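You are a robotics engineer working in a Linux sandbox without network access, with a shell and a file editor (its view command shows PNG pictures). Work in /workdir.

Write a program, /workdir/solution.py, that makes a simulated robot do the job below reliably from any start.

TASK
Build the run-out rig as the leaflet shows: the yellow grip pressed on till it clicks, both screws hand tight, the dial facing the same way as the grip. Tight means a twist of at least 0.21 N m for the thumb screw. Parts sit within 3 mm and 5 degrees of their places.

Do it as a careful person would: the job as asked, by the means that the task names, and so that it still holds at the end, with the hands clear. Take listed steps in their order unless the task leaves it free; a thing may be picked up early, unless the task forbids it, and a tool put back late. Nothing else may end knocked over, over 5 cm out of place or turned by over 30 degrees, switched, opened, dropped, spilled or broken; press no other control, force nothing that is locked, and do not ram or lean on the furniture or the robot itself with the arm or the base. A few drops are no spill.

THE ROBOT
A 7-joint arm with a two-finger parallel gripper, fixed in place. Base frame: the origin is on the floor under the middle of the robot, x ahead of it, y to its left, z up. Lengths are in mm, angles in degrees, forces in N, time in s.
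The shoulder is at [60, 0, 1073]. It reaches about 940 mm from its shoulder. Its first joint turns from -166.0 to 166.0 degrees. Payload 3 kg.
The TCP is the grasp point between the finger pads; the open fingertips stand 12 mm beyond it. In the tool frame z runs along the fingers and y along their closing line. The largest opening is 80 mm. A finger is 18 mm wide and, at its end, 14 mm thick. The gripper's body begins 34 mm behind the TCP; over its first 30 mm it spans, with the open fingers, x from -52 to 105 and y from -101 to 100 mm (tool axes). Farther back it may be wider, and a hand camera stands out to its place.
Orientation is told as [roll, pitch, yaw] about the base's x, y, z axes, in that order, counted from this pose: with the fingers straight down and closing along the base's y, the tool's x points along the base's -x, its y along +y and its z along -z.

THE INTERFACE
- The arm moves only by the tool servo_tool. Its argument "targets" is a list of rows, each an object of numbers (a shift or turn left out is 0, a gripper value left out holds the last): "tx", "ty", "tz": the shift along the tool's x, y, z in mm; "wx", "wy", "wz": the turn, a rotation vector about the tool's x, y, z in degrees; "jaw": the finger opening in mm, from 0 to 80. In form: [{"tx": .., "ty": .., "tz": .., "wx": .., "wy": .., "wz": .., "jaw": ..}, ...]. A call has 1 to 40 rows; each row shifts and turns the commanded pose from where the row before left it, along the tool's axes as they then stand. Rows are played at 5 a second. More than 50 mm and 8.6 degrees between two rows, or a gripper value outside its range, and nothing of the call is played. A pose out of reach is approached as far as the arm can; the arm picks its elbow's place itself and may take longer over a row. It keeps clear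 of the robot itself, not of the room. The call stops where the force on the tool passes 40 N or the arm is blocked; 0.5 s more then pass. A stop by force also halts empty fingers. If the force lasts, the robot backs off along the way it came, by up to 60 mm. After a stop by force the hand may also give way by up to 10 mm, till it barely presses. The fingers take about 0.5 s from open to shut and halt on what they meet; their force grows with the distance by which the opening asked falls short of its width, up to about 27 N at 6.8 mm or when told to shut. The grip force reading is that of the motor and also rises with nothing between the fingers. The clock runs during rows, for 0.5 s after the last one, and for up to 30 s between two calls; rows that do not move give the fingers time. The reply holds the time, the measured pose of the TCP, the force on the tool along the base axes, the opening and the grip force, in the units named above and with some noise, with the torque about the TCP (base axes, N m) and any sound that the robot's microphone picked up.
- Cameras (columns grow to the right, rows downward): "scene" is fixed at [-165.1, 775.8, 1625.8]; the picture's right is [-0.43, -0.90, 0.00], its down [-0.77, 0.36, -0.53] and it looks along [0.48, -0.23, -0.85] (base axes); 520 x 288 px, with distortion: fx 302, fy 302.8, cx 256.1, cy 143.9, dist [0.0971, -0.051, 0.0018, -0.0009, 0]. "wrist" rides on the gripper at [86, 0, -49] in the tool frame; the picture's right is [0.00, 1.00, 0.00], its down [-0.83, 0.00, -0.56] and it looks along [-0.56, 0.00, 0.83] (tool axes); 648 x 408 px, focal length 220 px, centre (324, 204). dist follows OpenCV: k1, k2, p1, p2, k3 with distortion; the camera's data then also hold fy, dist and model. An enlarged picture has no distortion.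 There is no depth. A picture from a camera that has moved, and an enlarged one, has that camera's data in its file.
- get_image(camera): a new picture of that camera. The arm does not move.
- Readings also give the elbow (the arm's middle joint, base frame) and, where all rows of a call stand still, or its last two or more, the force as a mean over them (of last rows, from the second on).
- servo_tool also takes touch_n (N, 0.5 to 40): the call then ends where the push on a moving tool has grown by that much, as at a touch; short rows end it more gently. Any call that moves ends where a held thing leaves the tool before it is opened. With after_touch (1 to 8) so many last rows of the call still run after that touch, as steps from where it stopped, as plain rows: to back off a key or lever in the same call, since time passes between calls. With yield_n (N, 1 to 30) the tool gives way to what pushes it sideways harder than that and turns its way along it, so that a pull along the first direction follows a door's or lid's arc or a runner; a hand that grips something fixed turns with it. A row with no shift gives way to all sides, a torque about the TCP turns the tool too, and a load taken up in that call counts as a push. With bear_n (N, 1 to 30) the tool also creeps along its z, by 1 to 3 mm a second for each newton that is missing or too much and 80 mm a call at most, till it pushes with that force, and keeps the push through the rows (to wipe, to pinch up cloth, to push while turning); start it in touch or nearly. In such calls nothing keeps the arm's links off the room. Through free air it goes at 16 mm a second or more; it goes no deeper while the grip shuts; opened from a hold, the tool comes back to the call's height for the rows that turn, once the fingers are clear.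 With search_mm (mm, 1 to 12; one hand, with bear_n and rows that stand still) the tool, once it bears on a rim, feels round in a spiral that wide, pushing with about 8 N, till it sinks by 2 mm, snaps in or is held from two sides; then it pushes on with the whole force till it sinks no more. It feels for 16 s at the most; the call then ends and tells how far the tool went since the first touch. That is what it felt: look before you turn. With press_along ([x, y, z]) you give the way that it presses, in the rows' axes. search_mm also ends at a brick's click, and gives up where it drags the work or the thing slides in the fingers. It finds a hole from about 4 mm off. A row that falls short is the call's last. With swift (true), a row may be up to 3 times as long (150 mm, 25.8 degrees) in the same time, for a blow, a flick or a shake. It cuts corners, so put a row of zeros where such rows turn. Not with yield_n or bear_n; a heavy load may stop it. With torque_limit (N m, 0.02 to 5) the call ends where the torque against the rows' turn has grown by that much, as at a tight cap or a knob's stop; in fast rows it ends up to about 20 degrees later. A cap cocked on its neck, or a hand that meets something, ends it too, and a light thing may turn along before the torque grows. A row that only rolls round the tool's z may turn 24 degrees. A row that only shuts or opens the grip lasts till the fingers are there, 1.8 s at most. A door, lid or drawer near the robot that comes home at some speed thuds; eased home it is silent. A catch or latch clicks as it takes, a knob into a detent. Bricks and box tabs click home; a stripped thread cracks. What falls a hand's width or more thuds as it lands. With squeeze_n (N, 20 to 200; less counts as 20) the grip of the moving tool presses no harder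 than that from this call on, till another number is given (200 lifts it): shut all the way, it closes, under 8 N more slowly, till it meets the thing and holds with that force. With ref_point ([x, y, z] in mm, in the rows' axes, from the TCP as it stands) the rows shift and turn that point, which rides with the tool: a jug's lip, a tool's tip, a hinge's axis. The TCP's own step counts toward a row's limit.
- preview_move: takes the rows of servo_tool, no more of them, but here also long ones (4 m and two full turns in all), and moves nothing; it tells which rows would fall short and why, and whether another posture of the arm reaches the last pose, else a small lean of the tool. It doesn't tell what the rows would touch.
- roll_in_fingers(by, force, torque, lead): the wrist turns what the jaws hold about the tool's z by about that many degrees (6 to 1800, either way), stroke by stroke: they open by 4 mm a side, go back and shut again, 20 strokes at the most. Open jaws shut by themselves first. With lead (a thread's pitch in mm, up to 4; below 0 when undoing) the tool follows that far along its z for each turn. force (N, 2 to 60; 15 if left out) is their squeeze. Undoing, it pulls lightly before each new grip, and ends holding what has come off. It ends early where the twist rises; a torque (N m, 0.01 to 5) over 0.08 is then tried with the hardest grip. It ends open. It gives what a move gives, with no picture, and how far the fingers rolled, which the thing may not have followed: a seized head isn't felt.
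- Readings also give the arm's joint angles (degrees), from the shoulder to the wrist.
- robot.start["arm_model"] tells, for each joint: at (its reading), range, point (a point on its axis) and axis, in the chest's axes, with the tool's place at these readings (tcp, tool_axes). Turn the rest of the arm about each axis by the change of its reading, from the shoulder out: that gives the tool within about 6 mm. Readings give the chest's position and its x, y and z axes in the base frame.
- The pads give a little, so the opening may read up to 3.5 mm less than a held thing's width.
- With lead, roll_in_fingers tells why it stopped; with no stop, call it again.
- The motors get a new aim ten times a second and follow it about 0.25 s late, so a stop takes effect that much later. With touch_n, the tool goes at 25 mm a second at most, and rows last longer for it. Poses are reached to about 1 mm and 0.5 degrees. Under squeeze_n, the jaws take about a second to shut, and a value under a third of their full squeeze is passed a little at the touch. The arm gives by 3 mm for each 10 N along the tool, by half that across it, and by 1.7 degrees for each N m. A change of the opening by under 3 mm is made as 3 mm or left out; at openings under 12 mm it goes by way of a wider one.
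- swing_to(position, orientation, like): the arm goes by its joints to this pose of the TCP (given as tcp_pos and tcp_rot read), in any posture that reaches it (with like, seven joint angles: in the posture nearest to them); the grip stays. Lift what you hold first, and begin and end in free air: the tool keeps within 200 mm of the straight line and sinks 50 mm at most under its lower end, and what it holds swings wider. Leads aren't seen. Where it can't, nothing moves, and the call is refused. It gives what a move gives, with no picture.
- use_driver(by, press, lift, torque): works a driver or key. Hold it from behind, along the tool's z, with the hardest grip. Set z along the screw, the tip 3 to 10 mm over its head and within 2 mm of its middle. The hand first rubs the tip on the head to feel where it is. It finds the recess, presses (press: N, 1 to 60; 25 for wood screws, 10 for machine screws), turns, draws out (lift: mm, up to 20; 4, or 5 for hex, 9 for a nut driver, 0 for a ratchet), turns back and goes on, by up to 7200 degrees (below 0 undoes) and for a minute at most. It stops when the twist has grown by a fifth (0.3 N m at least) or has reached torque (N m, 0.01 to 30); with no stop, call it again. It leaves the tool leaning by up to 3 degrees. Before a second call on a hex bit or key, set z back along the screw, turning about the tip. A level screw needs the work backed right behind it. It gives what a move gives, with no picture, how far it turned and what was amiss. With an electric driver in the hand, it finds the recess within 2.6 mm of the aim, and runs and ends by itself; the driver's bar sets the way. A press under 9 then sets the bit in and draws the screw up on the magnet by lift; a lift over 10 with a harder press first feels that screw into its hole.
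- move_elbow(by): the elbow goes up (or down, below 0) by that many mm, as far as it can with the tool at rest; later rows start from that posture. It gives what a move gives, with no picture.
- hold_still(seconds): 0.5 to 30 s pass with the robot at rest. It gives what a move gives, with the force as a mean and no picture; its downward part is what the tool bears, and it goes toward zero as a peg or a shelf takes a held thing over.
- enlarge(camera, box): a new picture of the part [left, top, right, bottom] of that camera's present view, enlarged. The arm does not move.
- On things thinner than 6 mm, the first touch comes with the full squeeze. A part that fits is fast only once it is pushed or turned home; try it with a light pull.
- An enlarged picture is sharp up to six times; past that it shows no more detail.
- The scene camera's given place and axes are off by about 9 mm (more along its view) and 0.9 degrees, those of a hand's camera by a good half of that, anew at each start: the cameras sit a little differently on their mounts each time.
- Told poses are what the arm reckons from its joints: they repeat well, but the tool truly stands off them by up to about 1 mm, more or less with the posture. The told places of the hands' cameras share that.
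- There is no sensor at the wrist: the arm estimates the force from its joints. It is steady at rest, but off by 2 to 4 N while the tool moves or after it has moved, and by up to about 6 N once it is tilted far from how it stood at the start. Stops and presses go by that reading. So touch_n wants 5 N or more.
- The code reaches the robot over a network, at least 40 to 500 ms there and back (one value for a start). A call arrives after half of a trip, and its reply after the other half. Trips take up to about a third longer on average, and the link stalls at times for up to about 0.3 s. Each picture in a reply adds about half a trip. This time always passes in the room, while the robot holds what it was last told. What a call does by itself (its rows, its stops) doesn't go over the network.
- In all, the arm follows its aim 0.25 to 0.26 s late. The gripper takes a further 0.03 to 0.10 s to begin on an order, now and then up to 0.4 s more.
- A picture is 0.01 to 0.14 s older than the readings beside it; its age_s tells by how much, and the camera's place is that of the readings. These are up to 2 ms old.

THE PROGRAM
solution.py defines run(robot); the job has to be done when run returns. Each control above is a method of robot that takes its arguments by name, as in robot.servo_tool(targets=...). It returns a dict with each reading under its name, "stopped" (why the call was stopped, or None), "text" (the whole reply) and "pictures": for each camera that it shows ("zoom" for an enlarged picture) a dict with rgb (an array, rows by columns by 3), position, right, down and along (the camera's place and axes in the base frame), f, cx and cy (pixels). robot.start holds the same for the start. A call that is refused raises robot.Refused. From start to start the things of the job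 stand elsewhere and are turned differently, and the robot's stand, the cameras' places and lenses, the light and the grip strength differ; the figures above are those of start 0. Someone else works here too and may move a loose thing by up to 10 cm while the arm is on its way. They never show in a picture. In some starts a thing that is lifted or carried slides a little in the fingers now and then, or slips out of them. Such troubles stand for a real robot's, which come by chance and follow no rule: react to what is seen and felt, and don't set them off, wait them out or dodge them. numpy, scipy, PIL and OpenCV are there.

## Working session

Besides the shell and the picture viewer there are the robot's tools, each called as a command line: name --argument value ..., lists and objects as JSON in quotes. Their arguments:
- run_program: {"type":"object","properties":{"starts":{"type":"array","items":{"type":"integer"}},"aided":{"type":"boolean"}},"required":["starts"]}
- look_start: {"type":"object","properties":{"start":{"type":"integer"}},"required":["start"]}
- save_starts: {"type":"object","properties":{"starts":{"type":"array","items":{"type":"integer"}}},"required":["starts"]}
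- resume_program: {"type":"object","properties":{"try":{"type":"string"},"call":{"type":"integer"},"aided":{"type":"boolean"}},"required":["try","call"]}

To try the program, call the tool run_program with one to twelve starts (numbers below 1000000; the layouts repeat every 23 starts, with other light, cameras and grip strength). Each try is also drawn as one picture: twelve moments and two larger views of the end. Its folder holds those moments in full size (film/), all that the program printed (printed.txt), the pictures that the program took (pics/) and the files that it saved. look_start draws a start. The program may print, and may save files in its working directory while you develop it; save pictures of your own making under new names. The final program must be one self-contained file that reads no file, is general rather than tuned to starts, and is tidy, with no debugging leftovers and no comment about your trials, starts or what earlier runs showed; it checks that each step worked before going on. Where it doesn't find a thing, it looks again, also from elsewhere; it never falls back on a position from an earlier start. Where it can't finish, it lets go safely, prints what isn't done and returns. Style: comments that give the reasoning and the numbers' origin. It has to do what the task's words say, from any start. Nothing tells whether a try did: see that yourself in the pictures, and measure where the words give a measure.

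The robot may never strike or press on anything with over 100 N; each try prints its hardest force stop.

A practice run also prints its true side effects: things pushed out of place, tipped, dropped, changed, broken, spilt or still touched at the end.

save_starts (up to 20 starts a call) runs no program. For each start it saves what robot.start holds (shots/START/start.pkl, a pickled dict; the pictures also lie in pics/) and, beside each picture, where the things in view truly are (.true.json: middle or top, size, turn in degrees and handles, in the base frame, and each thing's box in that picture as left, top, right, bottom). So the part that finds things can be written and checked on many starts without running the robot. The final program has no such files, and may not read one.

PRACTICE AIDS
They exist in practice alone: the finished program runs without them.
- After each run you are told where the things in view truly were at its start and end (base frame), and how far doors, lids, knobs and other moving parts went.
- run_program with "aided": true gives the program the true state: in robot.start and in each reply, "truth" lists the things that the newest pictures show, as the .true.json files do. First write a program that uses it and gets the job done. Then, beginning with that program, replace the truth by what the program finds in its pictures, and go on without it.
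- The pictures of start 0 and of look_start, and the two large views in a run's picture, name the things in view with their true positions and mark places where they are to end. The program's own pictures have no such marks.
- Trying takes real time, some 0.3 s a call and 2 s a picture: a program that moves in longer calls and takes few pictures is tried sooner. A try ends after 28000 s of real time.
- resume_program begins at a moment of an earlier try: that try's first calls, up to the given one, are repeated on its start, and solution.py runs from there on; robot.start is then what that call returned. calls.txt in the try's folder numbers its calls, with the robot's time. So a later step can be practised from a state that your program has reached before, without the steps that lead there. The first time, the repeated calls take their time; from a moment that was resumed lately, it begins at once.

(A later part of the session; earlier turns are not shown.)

```bash
cd /workdir; cat src/d_view.py src/e_scene.py
```

```text
# ---------------------------------------------------------------- pictures and model fitting

# Ranges of the three tones (brightness, green, red against blue), counted from the table's.
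COLOURS = {"table": ((-0.9, 0.5), (-0.07, 0.07), (-0.07, 0.07)),
           "slate": ((-0.8, 0.5), (-0.32, -0.14), (-0.2, -0.025)),
           "black": ((-2.0, -0.05), (-0.32, -0.14), (-0.025, 0.1)),
           "white": ((0.25, 2.0), (-0.32, -0.12), (0.03, 0.22)),
           "steel": ((-1.0, 2.0), (-0.32, -0.07), (-0.03, 0.14)),
           "red": ((-2.0, 1.0), (-1.5, -0.5), (0.5, 2.0)),
           "blue": ((-2.0, 1.0), (-0.6, 0.1), (-2.0, -0.35)),
           "yellow": ((-0.5, 1.0), (0.28, 1.0), (0.8, 2.2)),
           "brass": ((-1.6, 0.4), (-0.1, 0.36), (0.35, 1.35))}


class View:
    """One picture with its camera; blockers are (shape, pose) pairs that may hide things in it."""

    def __init__(self, picture, mount_fix=np.eye(4), blockers=()):
        self.rgb = np.asarray(picture["rgb"], np.uint8)
        axes = np.stack([picture["right"], picture["down"], picture["along"]], 1)
        self.told = frame(*Rotation.from_matrix(axes).as_matrix().T, picture["position"])
        self.pose = self.told @ mount_fix
        self.f = float(picture["f"])
        self.centre = np.array([picture["cx"], picture["cy"]], float) - 0.5
        self.size = np.array(self.rgb.shape[1::-1])
        self.blockers = list(blockers)
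        # Logarithms make contrast independent of the light; the two colour channels keep the
        # edges of steel that mirrors the table's brightness.
        r, g, b = cv2.split(np.log(cv2.GaussianBlur(self.rgb.astype(np.float32), (0, 0), 0.9) + 16))
        self.tones = cv2.merge([(r + g + b) / 3, 1.5 * (g - (r + b) / 2), r - b])
        self.maps = {}

    @property
    def eye(self):
        return self.pose[:3, 3]

    def project(self, points):
        p = carry(inv(self.pose), points)
        return self.centre + self.f * p[..., :2] / np.maximum(p[..., 2:], 1.0)

    def on_level(self, pixels, z):
        """Where the rays through these pixels meet the level plane at height z."""
        p = (np.asarray(pixels, float) - self.centre) / self.f
        ray = np.concatenate([p, np.ones_like(p[..., :1])], -1) @ self.pose[:3, :3].T
        return self.eye + ray * (z - self.eye[2]) / np.minimum(ray[..., 2:], -1e-3)

    def inside(self, pixels, margin=2):
        return ((pixels >= margin) & (pixels < self.size - 1 - margin)).all(-1)

    def unhidden(self, points, blockers=()):
        seen = self.inside(self.project(points))
        for shape, T in [*self.blockers, *blockers]:
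            back = inv(T)
            seen &= ~shape.hides(carry(back, points), carry(back, self.eye), 0.8)
        return seen

    def edges(self, shape, T, blockers=()):
        """The shape's visible edge points at pose T, their pixels and their normals in the picture."""
        points, tangents = shape.edges_from(carry(inv(T), self.eye))
        points, tangents = carry(T, points), tangents @ T[:3, :3].T
        pixels = self.project(points)
        along = self.project(points + 0.1 * tangents) - pixels
        scale = self.f / np.linalg.norm(points - self.eye, axis=1)
        keep = self.unhidden(points, blockers) & (np.linalg.norm(along, axis=1) > 0.025 * scale)
        return points[keep], pixels[keep], unit(along[keep]) @ [[0, 1], [-1, 0]]

    def sample(self, image, pixels, *layer):
        u, v = np.moveaxis(np.clip(pixels + 0.5, 0, self.size - 1).astype(int), -1, 0)
        return image[(*layer, v, u)]

    def coloured(self, colour, table, blur=1):
        """The share of pixels round each one that have a colour, judged against the table's tones."""
        if (colour, blur) not in self.maps:
            low, high = np.transpose(COLOURS[colour]) + table
            self.maps[colour, blur] = cv2.blur(cv2.inRange(self.tones, low, high), (blur, blur))
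        return self.maps[colour, blur]

    def directed(self, spread):
        """For eight directions, how clearly an edge of that normal passes within spread pixels."""
        if spread not in self.maps:
            du, dv = (cv2.Sobel(self.tones, cv2.CV_32F, i, 1 - i, scale=1 / 8) for i in (1, 0))
            uu, uv, vv = (cv2.transform(a, np.ones((1, 3))) for a in (du * du, du * dv, dv * dv))
            slope = np.sqrt(uu + vv) + 1e-6
            clear = np.clip((slope - 0.01) / 0.03, 0, 1)
            disc = cv2.getStructuringElement(cv2.MORPH_ELLIPSE, (2 * spread + 1,) * 2)
            layers = [((uu - vv) * np.cos(a) + 2 * uv * np.sin(a)) / slope ** 2 for a in np.arange(8) * np.pi / 4]
            self.maps[spread] = np.stack([cv2.dilate((255 * clear * np.clip(a, 0, 1) ** 2).astype(np.uint8), disc)
                                          for a in layers])
        return self.maps[spread]

    def steps(self, pixels, normals, reach):
        """Offset along each normal of the likeliest edge within reach pixels, and the contrast across and along it."""
        k = np.arange(-int(reach) - 3, int(reach) + 4)
        lines = [(pixels + side * normals @ [[0, 1], [-1, 0]])[:, None] + k[:, None] * normals[:, None]
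                 for side in (-1.5, 0, 1.5)]
        lines = [cv2.remap(self.tones, at.astype(np.float32), None, cv2.INTER_LINEAR, borderMode=cv2.BORDER_REPLICATE)
                 for at in lines]
        profile, drift = sum(lines) / 3, (lines[2] - lines[0]) / 3
        drift = np.linalg.norm(drift[:, 1:-3] + drift[:, 2:-2] + drift[:, 3:-1], axis=2) / 3
        slope = np.linalg.norm(profile[:, 2:] - profile[:, :-2], axis=2) / 2
        left, here, right, k = slope[:, :-2], slope[:, 1:-1], slope[:, 2:], k[2:-2]
        merit = np.where((here >= left) & (here > right), here / (here + 0.03), 0)
        best = (merit * np.exp(-(k / reach) ** 2)).argmax(1)
        i = np.arange(len(best)), best
        bend = np.minimum(left[i] - 2 * here[i] + right[i], -1e-6)
        return k[best] + np.clip((left[i] - right[i]) / (2 * bend), -1, 1), here[i] * (merit[i] > 0), drift[i]


# Right fits have a proof of 0.45 (bare steel) to 0.85, wrong ones seldom more than 0.35.
SURE, FAIR = 0.47, 0.36


class Fit:
    """A fitted pose. Of the model's visible edges, support is the share that lies on some edge in
    the pictures, and proof the share that lies on one which also runs the same way."""

    def __init__(self, pose, hits, count, information):
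        self.pose, self.count, self.information = pose, count, information
        self.support, self.proof = hits / (count + 20)
        self.evidence = hits[1] - 0.4 * count       # grows with each edge that shows, falls with each that doesn't


def fit(shape, T, views, doubt, reach=3.0, blockers=(), axes=np.eye(4), pivot=None, start=None):
    """Fits the shape's edges to the views, from up to reach mm off.

    doubt holds the standard deviations of T: three shifts along and three turns about the
    given axes, at the pivot (the shape's middle if none is given).
    """
    pivot = carry(T, shape.middle) if pivot is None else pivot
    local = frame(*axes[:3, :3].T, pivot)
    d = np.zeros(6) if start is None else to_six(inv(local) @ start @ inv(T) @ local)
    prior = np.diag(1 / np.square(np.asarray(doubt, float)))
    now, information, hits, count = T, prior, np.zeros(2), 0
    for span in np.geomspace(reach, min(reach, 0.4), 8):
        moved = local @ from_six(d)
        now = moved @ inv(local) @ T
        rows, gaps, weights, widths, hits, count = [], [], [], [], np.zeros(2), 0
        for view in views:
            points, pixels, normals = view.edges(shape, now, blockers)
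            if len(points) < 6:
                continue
            p = carry(inv(view.pose), points)
            scale = view.f / p[:, 2]                        # pixels per mm
            window = max(2.5, span * np.median(scale))
            offset, contrast, drift = view.steps(pixels, normals, window)
            push = np.c_[normals, -(normals * p[:, :2]).sum(1) / p[:, 2]]
            push = push @ view.pose[:3, :3].T @ local[:3, :3]
            lever = (points - moved[:3, 3]) @ local[:3, :3]
            rows.append(np.c_[push, np.radians(np.cross(lever, push))])
            gaps.append(offset / scale)
            # Neighbouring samples share their errors (bevels, highlights), so each one counts
            # as good to only 0.6 mm and a pixel.
            clear = np.clip((contrast - 0.006) / 0.012, 0, 1)
            weights.append(clear / (0.36 + 1 / scale ** 2))
            widths.append(window / scale)
            aligned = np.clip((contrast - 2 * drift - 0.004) / 0.01, 0, 1)
            hits += np.array([clear, aligned]) @ (np.abs(offset) < np.maximum(1.5, 0.5 * scale))
            count += len(points)
        if not rows:
            break
        J, gap, weight, width = (np.concatenate(a) for a in (rows, gaps, weights, widths))
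        step = np.zeros(6)
        for _ in range(4):
            w = weight / (1 + ((gap - J @ step) / (0.4 * width)) ** 2) ** 2
            information = J.T @ (J * w[:, None]) + prior
            step = np.linalg.solve(information, J.T @ (w * gap) - prior @ d)
        d = d + step
        now = local @ from_six(d) @ inv(local) @ T
    return Fit(now, hits, count, information)


def solve_mount(views, fits, shape):
    """The wrist camera's mounting error and the shape's pose, from its fits in single views.

    The thing stands flat on the table. The mount is off by about 3 mm across the view, 7 mm
    along it and 0.5 degrees.
    """
    roots = []
    for view, found in zip(views, fits):
        # What the arm's own reckoning adds: 0.25 mm among the close views, 1 mm for the far ones.
        far = np.linalg.norm(view.eye - found.pose[:3, 3]) > 400
        slack = np.diag(np.square([0.25] * 3 + [0.03] * 3)) * (16 if far else 1)
        roots.append(np.linalg.cholesky(np.linalg.inv(np.linalg.inv(found.information) + slack)).T)
    first = fits[0].pose

    def unpack(x):
        at = first[:3, 3] + [x[6], x[7], 0]
        return from_six(x[:6]), shift(at[0], at[1], TABLE + x[8]) @ turn(Z, heading(first[:3, 0]) + x[9])

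    def misfit(x):
        fix, T = unpack(x)
        out = [x[:3] / (3.5, 3.5, 7), x[3:6] / 0.5, [x[8] / 0.7]]
        for view, found, root in zip(views, fits, roots):
            seen = view.pose @ inv(view.told @ fix) @ T
            local = shift(*carry(found.pose, shape.middle))
            out.append(root @ to_six(inv(local) @ seen @ inv(found.pose) @ local))
        return np.concatenate(out)

    return unpack(least_squares(misfit, np.zeros(10), loss="soft_l1", f_scale=2.0).x)


# ---------------------------------------------------------------- the things on the table

def nearest_views(views, point):
    """The three views that have a point nearest to their middle."""
    return sorted(views, key=lambda v: np.abs((v.project(point) - v.centre) / v.size).max())[:3]


def ranked(found):
    return sorted(found, key=lambda pair: -pair[0])


class Thing:
    """One part or fixture.

    pose is None while its place is unknown; seat is its pose on the base once it is fitted, home
    where it stood before a nudge, last where it was last held, and decoys where it only seemed to be.
    """

    def __init__(self, kind, pose=None):
        self.kind, self.pose, self.seat, self.home, self.last, self.decoys = kind, pose, None, None, None, []

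    def lose(self):
        """Forgets a pose that has proved wrong."""
        self.decoys.append(self.middle)
        self.pose, self.last = None, self.middle if self.last is None else self.last

    @property
    def middle(self):
        return carry(self.pose, self.kind.middle)

    @property
    def askew(self):
        """Whether it leans on something, instead of standing upright or lying in one of its own ways."""
        ups = self.kind.twins(self.pose, 4)[:, 2, :3]
        return max((ups @ rest[2, :3]).max() for rest in [UP, *self.kind.rests]) < np.cos(np.radians(6))

    def distance(self, point):
        return np.linalg.norm(carry(self.pose, self.kind.bulk) - point, axis=1).min()


class Relief:
    """The height of the tallest thing over each square millimetre of the table."""

    LOW, SIZE = (-500, -700), (2000, 1800)

    def __init__(self, things):
        self.height = np.full(self.SIZE, TABLE, np.float32)
        self.grown = {0: self.height}
        for thing in things:
            for normals, offsets, corners in thing.kind.solids:
                normals = normals @ thing.pose[:3, :3].T
                offsets = offsets + normals @ thing.pose[:3, 3] + 0.3     # half a cell, so that no rim is missed
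                cells = self.cells(carry(thing.pose, corners))
                (i0, j0), (i1, j1) = np.min(cells, 1), np.max(cells, 1) + 1
                i, j = np.mgrid[i0:i1, j0:j1]
                rise = np.where(np.abs(normals[:, 2]) < 1e-6, 1e-6, normals[:, 2])
                z = (offsets - (np.dstack([j, i]) + self.LOW) @ normals[:, :2].T) / rise
                top, bottom = z[..., rise > 0].min(-1), z[..., rise < 0].max(-1)
                patch = self.height[i0:i1, j0:j1]
                patch[:] = np.maximum(patch, np.where(top > bottom, top - 0.3, TABLE))

    def cells(self, points):
        j, i = ((points[..., k] + (0.5 - self.LOW[k])).astype(np.int32) for k in (0, 1))
        return np.clip(i, 0, self.SIZE[0] - 1), np.clip(j, 0, self.SIZE[1] - 1)

    def under(self, points, within=0):
        """The greatest height within so many mm sideways of each point."""
        if within not in self.grown:
            form = cv2.MORPH_ELLIPSE if within < 10 else cv2.MORPH_RECT
            self.grown[within] = cv2.dilate(self.height, cv2.getStructuringElement(form, (2 * within + 1,) * 2))
        return self.grown[within][self.cells(points)]

    def room(self, poses, skin, within):
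        """For each pose, how high a body stays over all that is within so many mm of it sideways."""
        rooms = [np.zeros(0)]
        for k in range(0, len(poses), 200):
            points = carry_all(poses[k:k + 200], skin)
            rooms.append((points[..., 2] - self.under(points, within)).min(1))
        return np.concatenate(rooms)


class Scene:
    """What is known of the table and the things on it."""

    def __init__(self):
        # Large things come first: they hide and carry the small ones.
        self.things = [Thing(kind) for kind in (*FIXTURES, BRIDGE, DIAL, STOP, GRIP, BUSH, PILLAR, PILLAR,
                                                BAR, VEE, VEE, SCREW, SCREW)]
        self.base, self.tones, self.outline = self.all(BASE)[0], None, None
        self.height_doubt = 6.0     # of things on the table, till the camera is calibrated

    def all(self, kind):
        return [t for t in self.things if t.kind is kind]

    def known(self, *left_out):
        return [t for t in self.things if t.pose is not None and t not in left_out]

    def blockers(self, *left_out):
        return [(t.kind, t.pose) for t in self.known(*left_out)]

    def loose(self, *left_out):
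        """The known things that can be gripped and aren't yet part of the rig."""
        return [t for t in self.known(*left_out) if t.seat is None and t.kind.holds]

    def riders(self, thing):
        """The loose things that stand on or in this one."""
        relief = Relief([thing])
        return [t for t in self.loose(thing) if relief.under(t.middle, 3) > TABLE + 1 and t.middle[2] > thing.middle[2] + 8]

    @contextmanager
    def supposing(self, poses):
        """Lets things stand at other poses for a while, or (with None) be gone."""
        real = {thing: thing.pose for thing in poses}
        try:
            for thing in poses:
                thing.pose = poses[thing]
            yield
        finally:
            for thing in poses:
                thing.pose = real[thing]

    def learn_table(self, views):
        """The table's tones, which follow the light and the camera's cast, and its outline."""
        tones = np.vstack([view.tones[::4, ::4].reshape(-1, 3) for view in views])
        self.tones = np.median(tones[np.abs(tones[:, 1] - np.percentile(tones[:, 1], 85)) < 0.06], 0)
        cells = np.dstack([*np.mgrid[-500:1300:5, -700:1300:5], np.full((360, 400), TABLE)])
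        green = seen = 0
        for view in views:
            pixels = view.project(cells)
            inside = view.inside(pixels)
            green, seen = green + inside * view.sample(view.coloured("table", self.tones), pixels) / 255, seen + inside
        solid = cv2.morphologyEx((green > 0.7 * seen).astype(np.uint8), cv2.MORPH_OPEN, np.ones((5, 5)))
        self.outline = cv2.convexHull(cells[solid > 0, :2].astype(np.float32))[:, 0]

    def inset(self, points):
        """How far points lie inside the table's outline."""
        inward = unit((np.roll(self.outline, -1, 0) - self.outline) @ [[0, 1], [-1, 0]])
        return (points[..., :2] @ inward.T - (self.outline * inward).sum(1)).min(-1)

    def guesses(self, thing, views, rest, relief, on_top):
        """Rough poses in one way of lying, with scores: a search over places and headings."""
        kind, blockers = thing.kind, self.blockers(thing)
        core = carry(rest, kind.core)
        rest = shift(-core[0], -core[1]) @ rest
        step = np.clip(kind.radius / 14, 3, 15)
        low, high = self.outline.min(0), self.outline.max(0)
        cells = np.mgrid[low[0]:high[0]:step, low[1]:high[1]:step].reshape(2, -1).T
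        cells = np.c_[cells, relief.under(cells)]
        cells = cells[((cells[:, 2] > TABLE + 1) == on_top) & (cells[:, 2] < TABLE + 45)]
        spots = cells + core[2] * Z
        share = np.array([view.sample(view.coloured(kind.colour, self.tones, 11), view.project(spots))
                          * view.inside(view.project(spots), 8) for view in views]) / 255
        keep = np.flatnonzero(share.max(0) > 0.4)
        # The floor beyond the table's edge has the colours of the large things, which stand well inside it.
        keep = keep[self.inset(cells[keep]) > (60 if kind in FIXTURES else 12 - kind.radius / 3)]
        seen = np.array([view.unhidden(spots[keep], blockers) for view in views]).reshape(len(views), -1)
        cells = cells[keep[(share[:, keep] * seen).sum(0) > 0.3 * np.maximum(seen.sum(0), 1)]]

        upright = abs(rest[2, 2]) > 0.99
        headings = [0] if upright and not kind.period else np.arange(0, kind.period if upright else 360, 12)
        tiles = np.unique(np.floor(cells[:, :2] / (30 * step)), axis=0, return_inverse=True)[1].ravel()
        out = []
        for tile in np.unique(tiles):
            places = cells[tiles == tile]
            middle = places.mean(0)
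            near = nearest_views(views, middle)
            scores = np.array([[1, 0.5, 0.6] @ self.scores(kind, shift(*middle) @ turn(Z, yaw) @ rest,
                                                           places - middle, near[:2], step) for yaw in headings])
            for _ in range(2):
                k, i = np.unravel_index(scores.argmax(), scores.shape)
                out.append((scores[k, i], shift(*places[i]) @ turn(Z, headings[k]) @ rest, step))
                scores[:, np.linalg.norm(places - places[i], axis=1) < 6 * step] = 0
        return [g for g in out if g[0] > 0]

    def narrow(self, kind, T, views, step):
        """A rough pose, improved on ever finer grids."""
        swing = 6.0
        while step > 2:
            step = min(step / 2, 6)
            offsets = step * np.mgrid[-8:9, -8:9, 0:1].reshape(3, -1).T
            poses = [about(carry(T, kind.middle), turn(Z, k * swing)) @ T for k in (0, -0.5, 0.5, -1, 1)]
            scores = np.array([[1, 0.1, 0.3] @ self.scores(kind, P, offsets, views, step) for P in poses])
            k, i = np.unravel_index((scores - 1e-3 * np.linalg.norm(offsets, axis=1)).argmax(), scores.shape)
            T, swing = shift(*offsets[i]) @ poses[k], swing / 2
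        return T

    def scores(self, kind, T, offsets, views, step, blockers=()):
        """For the part at T, moved by each offset: the shares of its edges that show within
        about step mm, of its bulk that has its colour, and of its surroundings that are table."""
        corners = carry(T, kind.corners)
        ways = np.linspace(0, 2 * np.pi, 12, endpoint=False)
        ways = (3 + 1.5 * step) * np.c_[np.cos(ways), np.sin(ways)]
        rim = cv2.convexHull((corners[:, None, :2] + ways).reshape(-1, 2).astype(np.float32))[:, 0]
        rim = np.vstack([rim, rim[:1]])
        run = np.r_[0, np.cumsum(np.linalg.norm(np.diff(rim, axis=0), axis=1))]
        marks = np.linspace(0, run[-1], 40, endpoint=False)
        halo = np.c_[np.interp(marks, run, rim[:, 0]), np.interp(marks, run, rim[:, 1]), np.full(40, TABLE)]
        bulk = carry(T, kind.bulk)
        sums, counts = np.outer([0, 0, 3.0], np.ones(len(offsets))), np.full((3, len(offsets)), 5.0)
        for view in views:
            scale = view.f / np.linalg.norm(T[:3, 3] - view.eye)
            points, _, normals = (a[::1 + len(a) // 80] for a in view.edges(kind, T, blockers))
            layer = np.round(np.arctan2(normals[:, 1], normals[:, 0]) * 8 / np.pi).astype(int) % 8
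            tests = ((points, view.directed(int(np.ceil(0.6 * step * scale))), layer),
                     (bulk[view.unhidden(bulk, blockers)], view.coloured(kind.colour, self.tones)),
                     (halo[view.unhidden(halo, [(kind, T), *blockers])], view.coloured("table", self.tones)))
            for k, (cloud, image, *index) in enumerate(tests):
                pixels = view.project(cloud + offsets[:, None])
                inside = view.inside(pixels)
                sums[k] += (view.sample(image, pixels, *index) * inside).sum(1) / 255
                counts[k] += inside.sum(1)
        return sums / counts

    def impossible(self, thing, T):
        """Whether the thing at T would be off the table, or inside another one."""
        points = carry(T, thing.kind.bulk)
        return self.inset(points.mean(0)) < 1 or any(kind.contains(carry(inv(pose), points), -1).mean() > 0.25
                                                     for kind, pose in self.blockers(thing))

    def search(self, thing, views, thorough=False):
        """Poses that the thing may have, as (merit, fit), the likeliest first.

        A thorough search also tries its unusual ways of lying and the tops of flat things.
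        """
        kind, blockers = thing.kind, self.blockers(thing)
        relief = Relief(t for t in self.known(thing) if t.kind in (*FIXTURES, BRIDGE))
        cases = itertools.product(kind.rests, (False, True)) if thorough else [(kind.rests[0], False)]
        guesses = [g for rest, on_top in cases for g in self.guesses(thing, views, rest, relief, on_top)]
        guesses = [g for g in sorted(guesses, key=lambda g: -g[0]) if not self.impossible(thing, g[1])][:5]
        heights = [0]
        if kind in FIXTURES:    # till the camera is calibrated, they seem higher or lower by more than one fit bridges
            guesses, heights = guesses[:3], [0, -8, 8, -16, 16] if self.height_doubt > 1 else [0]
        found = self.rate(thing, [self.narrow(kind, shift(z=dz) @ T, nearest_views(views, T[:3, 3]), step)
                                  for _, T, step in guesses for dz in heights], views)
        if found and kind in (BASE, *HOLDERS):      # only pins and holes tell their sides apart
            return self.rate(thing, [found[0][1].pose @ turn(Z, a) for a in range(0, 360, 90 if kind is BASE else 180)], views)
        return found

    def follow(self, thing, T, views):
        """The thing's best (merit, fit) at T or within 20 mm of it."""
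        return self.rate(thing, [T, self.narrow(thing.kind, T, nearest_views(views, T[:3, 3]), 5)], views)[0]

    def lowered(self, kind, T, views, relief, reach, step):
        """The part in the attitude of T, let down onto the likeliest place within reach mm; as (score, pose)."""
        grid = np.mgrid[-reach:reach + 1:step, -reach:reach + 1:step, 0:1].reshape(3, -1).T
        points = carry(T, kind.hull)
        grid[:, 2] = (relief.under(points + grid[:, None]) - points[:, 2]).max(1)
        level = np.median(grid[:, 2]) * Z
        scores = [1, 0.3, 0] @ self.scores(kind, shift(*level) @ T, grid - level, views, step)
        return scores.max(), shift(*grid[scores.argmax()]) @ T

    def lean(self, thing, poses, views):
        """Like rate, for a part that may lean on others and be tilted from these poses by 20 degrees."""
        kind, relief, dice = thing.kind, Relief(self.known(thing)), np.random.default_rng(0)
        for spread, step, keep in ((8, 4, 10), (5, 2.5, 8), (2.5, 1.5, 6)):
            tries = [[about(carry(T, kind.middle), turn(wobble, spread)) @ T
                      for wobble in [0 * Z, *dice.normal(size=(20 + 60 // len(poses), 3))]] for T in poses]
            found = [ranked(self.lowered(kind, T, views, relief, 3 * step, step) for T in family)[0] for family in tries]
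            poses = [T for _, T in ranked(found)[:keep]]
        return self.rate(thing, poses, views, free=True)

    def tumbled(self, thing, views, spot, reach):
        """Like search, for a part that may lean in any attitude on what is within reach mm of a spot."""
        kind, relief, dice = thing.kind, Relief(self.known(thing)), np.random.default_rng(0)
        # Half of the trial attitudes are quite random, half are near the part's own ways of lying.
        turns = [frame(*R.T, (0, 0, 0)) for R in Rotation.from_quat(dice.normal(size=(700, 4))).as_matrix()]
        turns += [turn(Z, dice.uniform(0, 360)) @ turn(dice.normal(size=3), 14) @ rest
                  for rest in itertools.islice(itertools.cycle(kind.rests), 700)]
        poses = [shift(*spot - carry(T, kind.middle)) @ T for T in turns[::1 if kind.period else 2]
                 if kind is not BRIDGE or T[2, 2] > 0]     # the bridge is the same either way up
        found = ranked(self.lowered(kind, T, views, relief, reach, np.clip(kind.radius / 7, 4.5, 8)) for T in poses)
        return self.lean(thing, [T for _, T in found[:16]], views)

    def rate(self, thing, poses, views, free=False):
        """Fits the thing from each pose; gives (merit, fit) pairs, the best first.

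        Unless it is free or askew, it keeps the height and the tilt at which it rests.
        """
        kind, blockers, found = thing.kind, self.blockers(thing), []
        for T in poses:
            bulk = carry(T, kind.bulk)
            framed = {view: view.inside(view.project(bulk)) for view in views}
            near = [view for view in views if framed[view].mean() > 0.1]
            doubt = [3, 5, 5] if free or Thing(kind, T).askew else [self.height_doubt, 0.05, 0.05]
            result = fit(kind, T, near, [5, 5, *doubt, 5], 3.5 if free else 2.5, blockers)
            _, colour, clear = self.scores(kind, result.pose, np.zeros((1, 3)), near, 2.5, blockers)[:, 0]
            gap = carry(result.pose, kind.corners)[:, 2].min() - TABLE
            if gap < 2 and kind not in FIXTURES:    # the table's height is better known than the fit's
                result.pose = shift(z=-gap) @ result.pose
            # A pose that is mostly hidden is borne out by a few chance edges.
            bare = max([view.unhidden(bulk[framed[view]], blockers).mean() for view in near], default=0)
            merit = ((result.support + result.proof) / 2 + 0.3 * colour + 0.3 * clear) * min(1, bare / 0.4)
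            found.append((merit - 0.5 * (kind not in FIXTURES and self.impossible(thing, result.pose)), result))
        return ranked(found)
```

```bash
cd /workdir; cat src/f_reach.py src/i_find.py
```

```text
# ---------------------------------------------------------------- the arm's reach and room

TOOL_DOWN = frame(-X, Y, -Z)
CAMERA = shift(86, 0, -48.5) @ turn((-26.83, -26.81, 87.07), 1.0)     # in the tool frame, as drawn
FRAME = np.array([648.0, 408.0])                                      # its picture's size

# The hand in the tool frame, as far as it was seen in pictures of it.
HAND = Shape("hand").block((-22, 22), (-102, 102), (-60, -34)).block((-31, 31), (-102, 102), (-110, -58))
HAND.block((-53, -28), (-18, 18), (-83, -46)).rod(45, -170, -110).block((-30, 30), (-89, 89), (-152, -110))
HAND.solid([(96, -49), (73, -62), (28, -88), (28, -102), (88, -86), (111, -70)], -14, 14, FACING_FRONT)
PALM = Shape("palm").block((-30, 30), (-102, 102), (-60, -32))
FINGER = Shape("finger").block((-9, 9), (0, 14.5), (-35, 10.5)).block((-11, 11), (12, 26), (-35, -20))
HAND_SKIN, FINGER_SKIN = HAND.skin(12), FINGER.skin(4)


def finger_poses(tool, width):
    return [tool @ turn(Z, a) @ shift(y=width / 2) for a in (0, 180)]


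def finger_room(relief, poses, widths, within):
    rooms = []
    for side in (1, -1):
        finger = poses.copy()
        finger[:, :3, 3] += side * np.reshape(widths, (-1, 1)) / 2 * poses[:, :3, 1]
        rooms.append(relief.room(finger, FINGER_SKIN * (1, side, 1), within))
    return np.minimum(*rooms)


def dot(a, b):
    return (a * b).sum(-1, keepdims=True)


class Linkage:
    """The arm's geometry, taken from the robot's own model of it."""

    def __init__(self, start):
        model = start["arm_model"]
        point, axis = np.array(model["point"]), np.array(model["axis"])
        self.shoulder = point[1] + start["chest position"]
        self.limits = np.array(model["range"], float)
        self.upper = (point[3] - point[1]) @ axis[2]
        self.fore = (point[5] - point[3]) @ axis[4]
        self.crank = np.linalg.norm(point[3] - point[1] - self.upper * axis[2])     # the elbow's offset
        self.tool = (model["tcp"] - point[5]) @ axis[6]
        self.side = np.linalg.norm(model["tcp"] - point[5] - self.tool * axis[6])   # the wrist's offset

    def forward(self, q):
        """Tool poses for rows of joint angles, and the middles of balls that cover the arm."""
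        frames = [np.eye(3)]
        for k, axis in enumerate("zyzyzyz"):
            frames.append(frames[-1] @ Rotation.from_euler(axis, q[:, k:k + 1], degrees=True).as_matrix())
        upper, fore, hand = frames[3], frames[4], frames[6]
        elbow = self.shoulder + upper @ (self.crank, 0, self.upper)
        wrist = elbow + fore @ (-self.crank, 0, self.fore)
        poses = np.tile(np.eye(4), (len(q), 1, 1))
        poses[:, :3, :3], poses[:, :3, 3] = frames[7], wrist + hand @ (-self.side, 0, self.tool)
        balls = [wrist + hand @ p for p in [(0, 0, 0), (0, 65, 0), (0, -65, 0), (-self.side, 0, 0)]]
        balls += [wrist + s * (elbow - wrist) + side * hand[..., 1] for s in (0.3, 0.6, 1) for side in (-40, 40)]
        return poses, np.stack(balls, 1)

    def inverse(self, poses):
        """The easiest elbow-up posture for each tool pose, and its strain (inf: out of reach).

        With the last joint's angle given, the others follow in closed form; it is tried in steps.
        """
        q7 = np.arange(self.limits[6, 0] + 16, self.limits[6, 1] - 15, 5.0)[:, None]
        x, y, z, tcp = np.moveaxis(poses[:, None, :3], -1, 0)
        c, s = np.cos(np.radians(q7)), np.sin(np.radians(q7))
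        axis6 = x * s + y * c
        span = tcp - self.tool * z + self.side * (x * c - y * s) - self.shoulder
        far, way = np.linalg.norm(span, axis=-1, keepdims=True), unit(span)
        a, b = np.hypot(self.upper, self.crank), np.hypot(self.fore, self.crank)
        bend = np.arccos(np.clip((far ** 2 - a * a - b * b) / (2 * a * b), -1, 1))
        q4 = bend + np.arctan2(self.crank, self.upper) + np.arctan2(self.crank, self.fore)
        dip = np.arcsin(a * np.sin(bend) / far) + np.arctan2(self.crank, self.fore)
        across = axis6 - dot(axis6, way) * way
        sway = -dot(axis6, way) / np.tan(dip) / (np.linalg.norm(across, axis=-1, keepdims=True) + 1e-9)
        lower = unit(np.cross(way, across))
        sag = sway * unit(across) - np.sign(lower[..., 2:]) * np.sqrt(np.clip(1 - sway ** 2, 0, 1)) * lower
        axis5, axis4 = way * np.cos(dip) + sag * np.sin(dip), np.cross(way, sag)
        axis3 = axis5 * np.cos(q4) - np.cross(axis4, axis5) * np.sin(q4)
        lean = np.where(dot(axis3, np.cross(axis4, Z)) < 0, -1, 1)
        ahead = unit(lean * axis3 * (1, 1, 0))

        def turned(first, second, axis):
            return np.arctan2(dot(np.cross(first, second), axis), dot(first, second))

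        q = np.degrees(np.concatenate([np.arctan2(ahead[..., 1:2], ahead[..., :1]),
                                       lean * np.arccos(np.clip(axis3[..., 2:], -1, 1)),
                                       turned(np.cross(Z, ahead), axis4, axis3), q4, turned(axis4, axis6, axis5),
                                       turned(axis5, z, axis6), np.radians(q7) + 0 * q4], -1))
        room = np.minimum(q - self.limits[:, 0], self.limits[:, 1] - q)
        bend = np.degrees(bend[..., 0])
        # Strain grows with a swung-out elbow, a twisted or straight wrist, a joint near its end
        # and an arm near its full stretch.
        strain = (5 * axis4[..., 2] ** 2 + (q[..., 2] / 120) ** 2 + (q[..., 4] / 130) ** 2
                  + 3 * np.clip(1 - q[..., 5] / 22, 0, 1.5) ** 2
                  + 2 * np.square(np.clip(1 - room / 25, 0, 1)).sum(-1) + 3 * np.clip(1 - bend / 40, 0, 1) ** 2)
        strain[(np.abs(sway[..., 0]) > 1) | (room.min(-1) < 6) | (bend < 11) | (np.abs(axis4[..., 2]) > 0.7)] = np.inf
        best = np.arange(len(poses)), strain.argmin(1)
        return q[best], strain[best]

    def arm_room(self, relief, q):
        balls = self.forward(q)[1]
        return (balls[..., 2] - np.maximum(relief.under(balls, 45) + 65, relief.under(balls, 70) + 40)).min(1)

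    def cost(self, relief, poses, widths):
        """What it costs to come straight down to each pose with the fingers open round widths.

        Gives the costs (inf: impossible) and the widest gap beside each finger that keeps room.
        """
        costs, gaps = np.full(len(poses), np.inf), np.zeros(len(poses))
        todo = np.flatnonzero((poses[:, 2, 2] < -0.3) & (np.abs(poses[:, 2, 1]) < 0.3))
        todo = todo[carry_all(poses[todo], np.vstack([HAND.corners, FINGER.corners]))[..., 2].min(1) > TABLE]
        todo = todo[finger_room(relief, poses[todo], widths[todo] + 5, 1) > 0.8]
        todo = todo[relief.room(poses[todo], HAND_SKIN, 6) > 4]
        poses, widths = poses[todo], widths[todo]
        q, strain = self.inverse(poses)
        arm_room = self.arm_room(relief, q) if len(q) else strain
        strain = np.where(arm_room < 10, np.inf, strain + self.inverse(shift(z=70) @ poses)[1])
        tight = 1.0 * (relief.room(poses, HAND_SKIN, 14) < 9) + 1.0 * (arm_room < 40)
        gap, pinch = np.full(len(todo), 2.5), np.full(len(todo), 2.5)
        for side, within, price in ((3.5, 2, 1.2), (5, 3, 0.4), (9, 4, 0)):
            clear = finger_room(relief, poses, widths + 2 * side, within) > 0.8
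            gap[clear], pinch[clear] = side, price
        # Upright fingers that close on a level line grip and press most truly.
        posture = 2.5 * (1 + poses[:, 2, 2]) + 8 * np.abs(poses[:, 2, 1])
        costs[todo], gaps[todo] = 0.5 * strain + tight + pinch + posture, gap
        return costs, gaps


# ---------------------------------------------------------------- keeping track of the things

class Lookout:
    """Finds the things with the wrist camera and keeps the scene up to date."""

    def __init__(self, arm, scene):
        self.arm, self.scene = arm, scene
        self.views, self.origins = [], []       # the first survey, and the things as they lay in it
        self.rig = None                         # the base's last known pose

    def relief(self, *left_out):
        return Relief(self.scene.known(*left_out))

    def sweep(self, bearings, pitch, reach):
        """Pictures of the table from 430 mm above it, where the hand passes over all that stands on it."""
        camera = self.arm.robot.start["pictures"]["scene"]
        work = camera["position"] + camera["along"] * (TABLE - camera["position"][2]) / camera["along"][2]
        shoulder, views = self.arm.linkage.shoulder, []
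        for bearing in heading(work - shoulder) + np.array(bearings):
            eye = shift(*shoulder[:2]) @ turn(Z, bearing) @ shift(reach, 0, TABLE + 430)
            self.arm.travel(eye @ turn(Y, pitch) @ TOOL_DOWN @ shift(*-CAMERA[:3, 3]), self.relief(), 200)
            views.append(self.arm.picture([110, 0, 538, 270]))      # the part that the fingers leave free
        return views

    def survey(self, wide=False):
        """Pictures of the work area, which is where the fixed camera looks."""
        if wide:
            return self.sweep((70, 25, -25, -70), 18, 340) + self.sweep((-70, -35, -10, 10, 35, 70), 4, 640)
        return self.sweep((38, 0, -38), 16, 380) + self.sweep((-42, -21, 0, 21, 42), 8, 610)

    def vantage(self, points, distance, earlier=(), left_out=()):
        """Goes to a pose from which the points are seen well, and otherwise than in earlier views."""
        middle, relief = points.mean(0), self.relief()
        poses = np.array([shift(*middle) @ turn(Z, yaw) @ turn(Y, pitch) @ TOOL_DOWN @ CAMERA @ shift(z=-far) @ inv(CAMERA)
                          for yaw in range(0, 360, 15) for pitch in (-20, 0, 20) for far in distance * np.array([1, 1.3, 1.7, 2.3])])
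        eyes = (poses @ CAMERA)[:, :3, 3]
        q, strain = self.arm.linkage.inverse(poses)
        room = np.min([relief.room(poses, HAND_SKIN, 25), self.arm.linkage.arm_room(relief, q),
                       finger_room(relief, poses, self.arm.width, 25)], 0)
        rays = eyes[:, None, None] + np.linspace(0, 0.8, 30)[:, None, None] * (points[::1 + len(points) // 12] - eyes[:, None, None])
        hidden = (rays[..., 2] < self.relief(*left_out).under(rays)).any(1).mean(1)
        cost = (np.where(room > 20, 0.5 * strain, np.inf) + 6 * hidden + 2 * np.linalg.norm(eyes - middle, axis=1) / distance
                + np.abs(q[:, 6] - self.arm.joints[6]) / 150 + 6 * (1 + poses[:, 2, 2]))
        for view in earlier:
            cost += 6 * np.clip(unit(eyes - middle) @ unit(view.eye - middle) - 0.7, 0, 1) / 0.3
        if np.isinf(cost.min()):
            raise Setback("no place to look from")
        self.arm.travel(poses[cost.argmin()], relief, 40)

    def calibrate(self):
        """Finds how the wrist camera sits on its mount, from pictures of the base plate from all round."""
        base, tried, views, fits = self.scene.base, [], [], []
        while len(views) < 5 and len(tried) < 8:
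            self.vantage(carry(base.pose, BASE.bulk), 210, tried, [base])
            view = self.arm.close_up(carry(base.pose, BASE.corners), 25)
            tried.append(view)
            # Till then the plate may seem higher or lower than it is by more than one fit bridges.
            starts = [self.scene.narrow(BASE, shift(z=dz) @ base.pose, [view], 10) for dz in (0, -7, 7, -14, 14)]
            best = max((fit(BASE, T @ turn(Z, a), [view], [5, 5, 8, 0.6, 0.6, 2], 4)
                        for T in starts for a in range(0, 360, 90)), key=lambda f: f.support)
            if best.support > 0.65:
                views, fits = [*views, view], [*fits, best]
        if len(views) < 3:
            raise Setback("the base plate is not seen clearly")
        self.adjust(views, fits)

    def adjust(self, views, fits):
        """Solves for the camera's mount and the base's pose.

        Close-ups alone can't tell the camera's roll from the plate's heading. The survey can,
        for it shows the plate far from the middle of the view.
        """
        base, every = self.scene.base, views + self.views
        for reach in (6, 2, 0):
            self.arm.mount_fix, base.pose = solve_mount(views, fits, BASE)
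            for view in every:
                view.pose = view.told @ self.arm.mount_fix
            if reach:
                found = [(view, fit(BASE, base.pose, [view], [3, 3, 3, 0.6, 0.6, 1], reach)) for view in every]
                views, fits = zip(*[(view, f) for view, f in found if view is views[0] or f.support > 0.65])
        self.scene.height_doubt = 0.5

    def novel(self, thing, found):
        """Marks down the poses of a lost part that have misled before, and those whose edges showed
        before it was picked up: these are other things'."""
        def doubt(T):
            middle = carry(T, thing.kind.middle)
            misled = 0.12 * sum(np.linalg.norm(middle - decoy) < 20 for decoy in thing.decoys)
            if thing.last is None or any(t.kind is thing.kind and t.distance(middle) < 15 for t in self.origins):
                return misled
            earlier = fit(thing.kind, T, self.views, [1, 1, 0.3, 0.1, 0.1, 0.5], 1, self.scene.blockers(thing))
            return misled + max(0, earlier.proof - 0.2)

        return ranked((merit - doubt(f.pose), f) for merit, f in found)

    def in_block(self, thing, views):
        """For the bar, how well it fits in its place in the white block, with a bonus since that is likely."""
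        (block,) = self.scene.all(WHITE_BLOCK)
        if thing.kind is not BAR or block.pose is None:
            return []
        merit, found = self.scene.rate(thing, [block.pose @ BAR_IN_BLOCK], views)[0]
        return self.novel(thing, [(merit + 0.2, found)])

    def place(self, thing, views):
        """Searches the views for the thing and notes its pose if it is there; gives the merit of that, or 0."""
        found = self.in_block(thing, views)
        for thorough in (False, True):
            if not found or found[0][0] < 1.1:
                found = ranked(found + self.novel(thing, self.scene.search(thing, views, thorough)))
        if not found or found[0][0] < 0.85 or found[0][1].support < 0.45:
            if thing.kind is not LEAFLET:       # even a rough place of the leaflet keeps the arm off it
                thing.pose = None
            return 0
        thing.pose = found[0][1].pose
        return found[0][0]

    def hunt(self, thing, reach):
        """Looks closely from three sides at where a part was last held: it may have fallen onto others."""
        scene, views, spot = self.scene, [], np.r_[thing.last[:2], TABLE + 30]
        area = spot + np.mgrid[-1:2, -1:2, 0:2].reshape(3, -1).T * (reach, reach, 30)
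        for _ in range(3):
            self.vantage(area, 130 + 2 * reach, views, scene.things)
            views.append(self.arm.close_up(area, thing.kind.radius))
        found = ranked(self.in_block(thing, views) + self.novel(thing, scene.search(thing, views, True)))
        if not found or found[0][0] < 1.1 or found[0][1].proof < 0.65:
            found = ranked(found + self.novel(thing, scene.tumbled(thing, views, spot, reach)))
        merit, best = found[0]
        if merit > 0.85 and best.proof > (FAIR if thing.pose is None else SURE):
            thing.pose = best.pose

    def take_stock(self):
        """Finds the table and the large things, calibrates the camera on the base, then finds the parts."""
        scene = self.scene
        (block,), (bar,) = scene.all(WHITE_BLOCK), scene.all(BAR)
        for wide in (False, True):
            self.views = self.views * wide + self.survey(wide)
            scene.learn_table(self.views)
            if all([self.place(thing, self.views) for thing in scene.things if thing.kind in FIXTURES]):
                break
        if scene.base.pose is None:
            raise Setback("the base plate is not found")
        # The bar, upright in its block, is the one part tall enough to be in the hand's way.
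        with scene.supposing({} if block.pose is None else {bar: block.pose @ BAR_IN_BLOCK}):
            self.calibrate()
        scene.learn_table(self.views)
        for thing in scene.things:
            if thing is not scene.base:
                self.place(thing, self.views)
        self.origins = [Thing(thing.kind, thing.pose) for thing in scene.known()]

    def refresh(self, wide):
        """Looks over the table anew: keeps what still lies where it was, and searches for the rest."""
        scene, base = self.scene, self.scene.base
        views = self.survey() + (self.survey(True) if wide else [])
        seated, doubtful = [t for t in scene.things if t.seat is not None], []
        self.rig = self.rig if base.pose is None else base.pose
        for thing in scene.known(*seated, *scene.all(LEAFLET)):
            merit, found = scene.follow(thing, thing.pose, views)
            if merit < 0.95 or not near(found.pose, thing.pose, 3, 4):
                for lost in [thing] + seated * (thing is base):
                    lost.pose = None
        for thing in scene.things:
            if thing.pose is None and thing.seat is None:
                merit = self.place(thing, views)
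                if thing.last is not None and (merit < 1.15 or np.hypot(*(thing.middle - thing.last)[:2]) > 100):
                    doubtful.append(thing)
            if thing is base and base.pose is not None and seated:
                # The parts on it hide the pins that tell its sides apart, but it won't have been turned far.
                base.pose = max((base.pose @ turn(Z, a) for a in range(0, 360, 90)), key=lambda T: T[:3, 0] @ self.rig[:3, 0])
                for part in seated:
                    part.pose = base.pose @ part.seat
        for thing in doubtful:
            self.hunt(thing, 100 if wide else 60)

    def confirm(self, thing):
        """Refits a thing and its neighbours in a close-up; looks from elsewhere too till no doubt is left."""
        scene, kind, first, views = self.scene, thing.kind, thing.pose, []
        for attempt in range(4):
            if attempt:
                self.vantage(carry(thing.pose, kind.bulk), 170, views, [thing])
            view = self.arm.close_up(carry_all(np.array([first, thing.pose]), kind.corners).reshape(-1, 3), 40)
            views = [*views[-1:], view]
            # It may have been moved, or lie in another way than it seemed to from afar.
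            merit, found = ranked([scene.follow(thing, thing.pose, views)] + scene.rate(thing, [first] * bool(attempt), views))[0]
            rivals = [(m, f) for m, f in scene.search(thing, views, True)
                      if thing.distance(carry(f.pose, kind.middle)) < 20 or (m > 1 and found.proof < SURE)]
            merit, found = ranked([(merit, found)] + rivals)[0]
            if attempt and found.proof < 0.6:
                merit, found = ranked([(merit, found)] + [(m - 0.08, f) for m, f in scene.lean(thing, [found.pose], views)])[0]
            lead = np.inf
            if kind in (STOP, GRIP, PILLAR, BAR, VEE):      # their two ends look much alike
                (_, other), = scene.rate(thing, [found.pose @ about(kind.middle, OVER)], views)
                lead = abs(found.evidence - other.evidence)
                found = max(found, other, key=lambda f: f.evidence + 5 * (f.pose[:3, 2] @ thing.pose[:3, 2] > 0))
            pose = max(kind.twins(found.pose, 1), key=lambda T: (T * thing.pose)[:3, :3].sum())
            settled = (near(pose @ shift(*kind.middle), thing.pose @ shift(*kind.middle), 8, 15)
                       and found.proof > (FAIR if attempt else SURE) and (lead > 5 or attempt > 1))
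            thing.pose = pose
            if settled or merit < 0.6:
                break
        if not settled:
            thing.pose = first
            thing.lose()
            raise Setback(f"the {kind.name} is no longer where it was")
        for other in scene.known(thing, scene.base):
            if other.seat is None:
                (merit, found), = scene.rate(other, [other.pose], [view])
                if found.proof > SURE and found.count > 60:
                    other.pose = found.pose

    def measure(self, kind, starts, doubt, blockers, **options):
        """Fits a thing in a close-up, from the expected pose and from any further starts.

        Gives the best fit, the share of the thing's bulk that has its colour, and the view.
        """
        view = self.arm.close_up(carry_all(np.array(starts), kind.corners).reshape(-1, 3))
        fits = [fit(kind, starts[0], [view], doubt, 3, blockers, start=T, **options) for T in starts]
        best = max(fits, key=lambda f: f.proof + 0.03 * (f is fits[0]))
        return best, self.scene.scores(kind, best.pose, np.zeros((1, 3)), [view], 2.5, blockers)[1, 0], view
```

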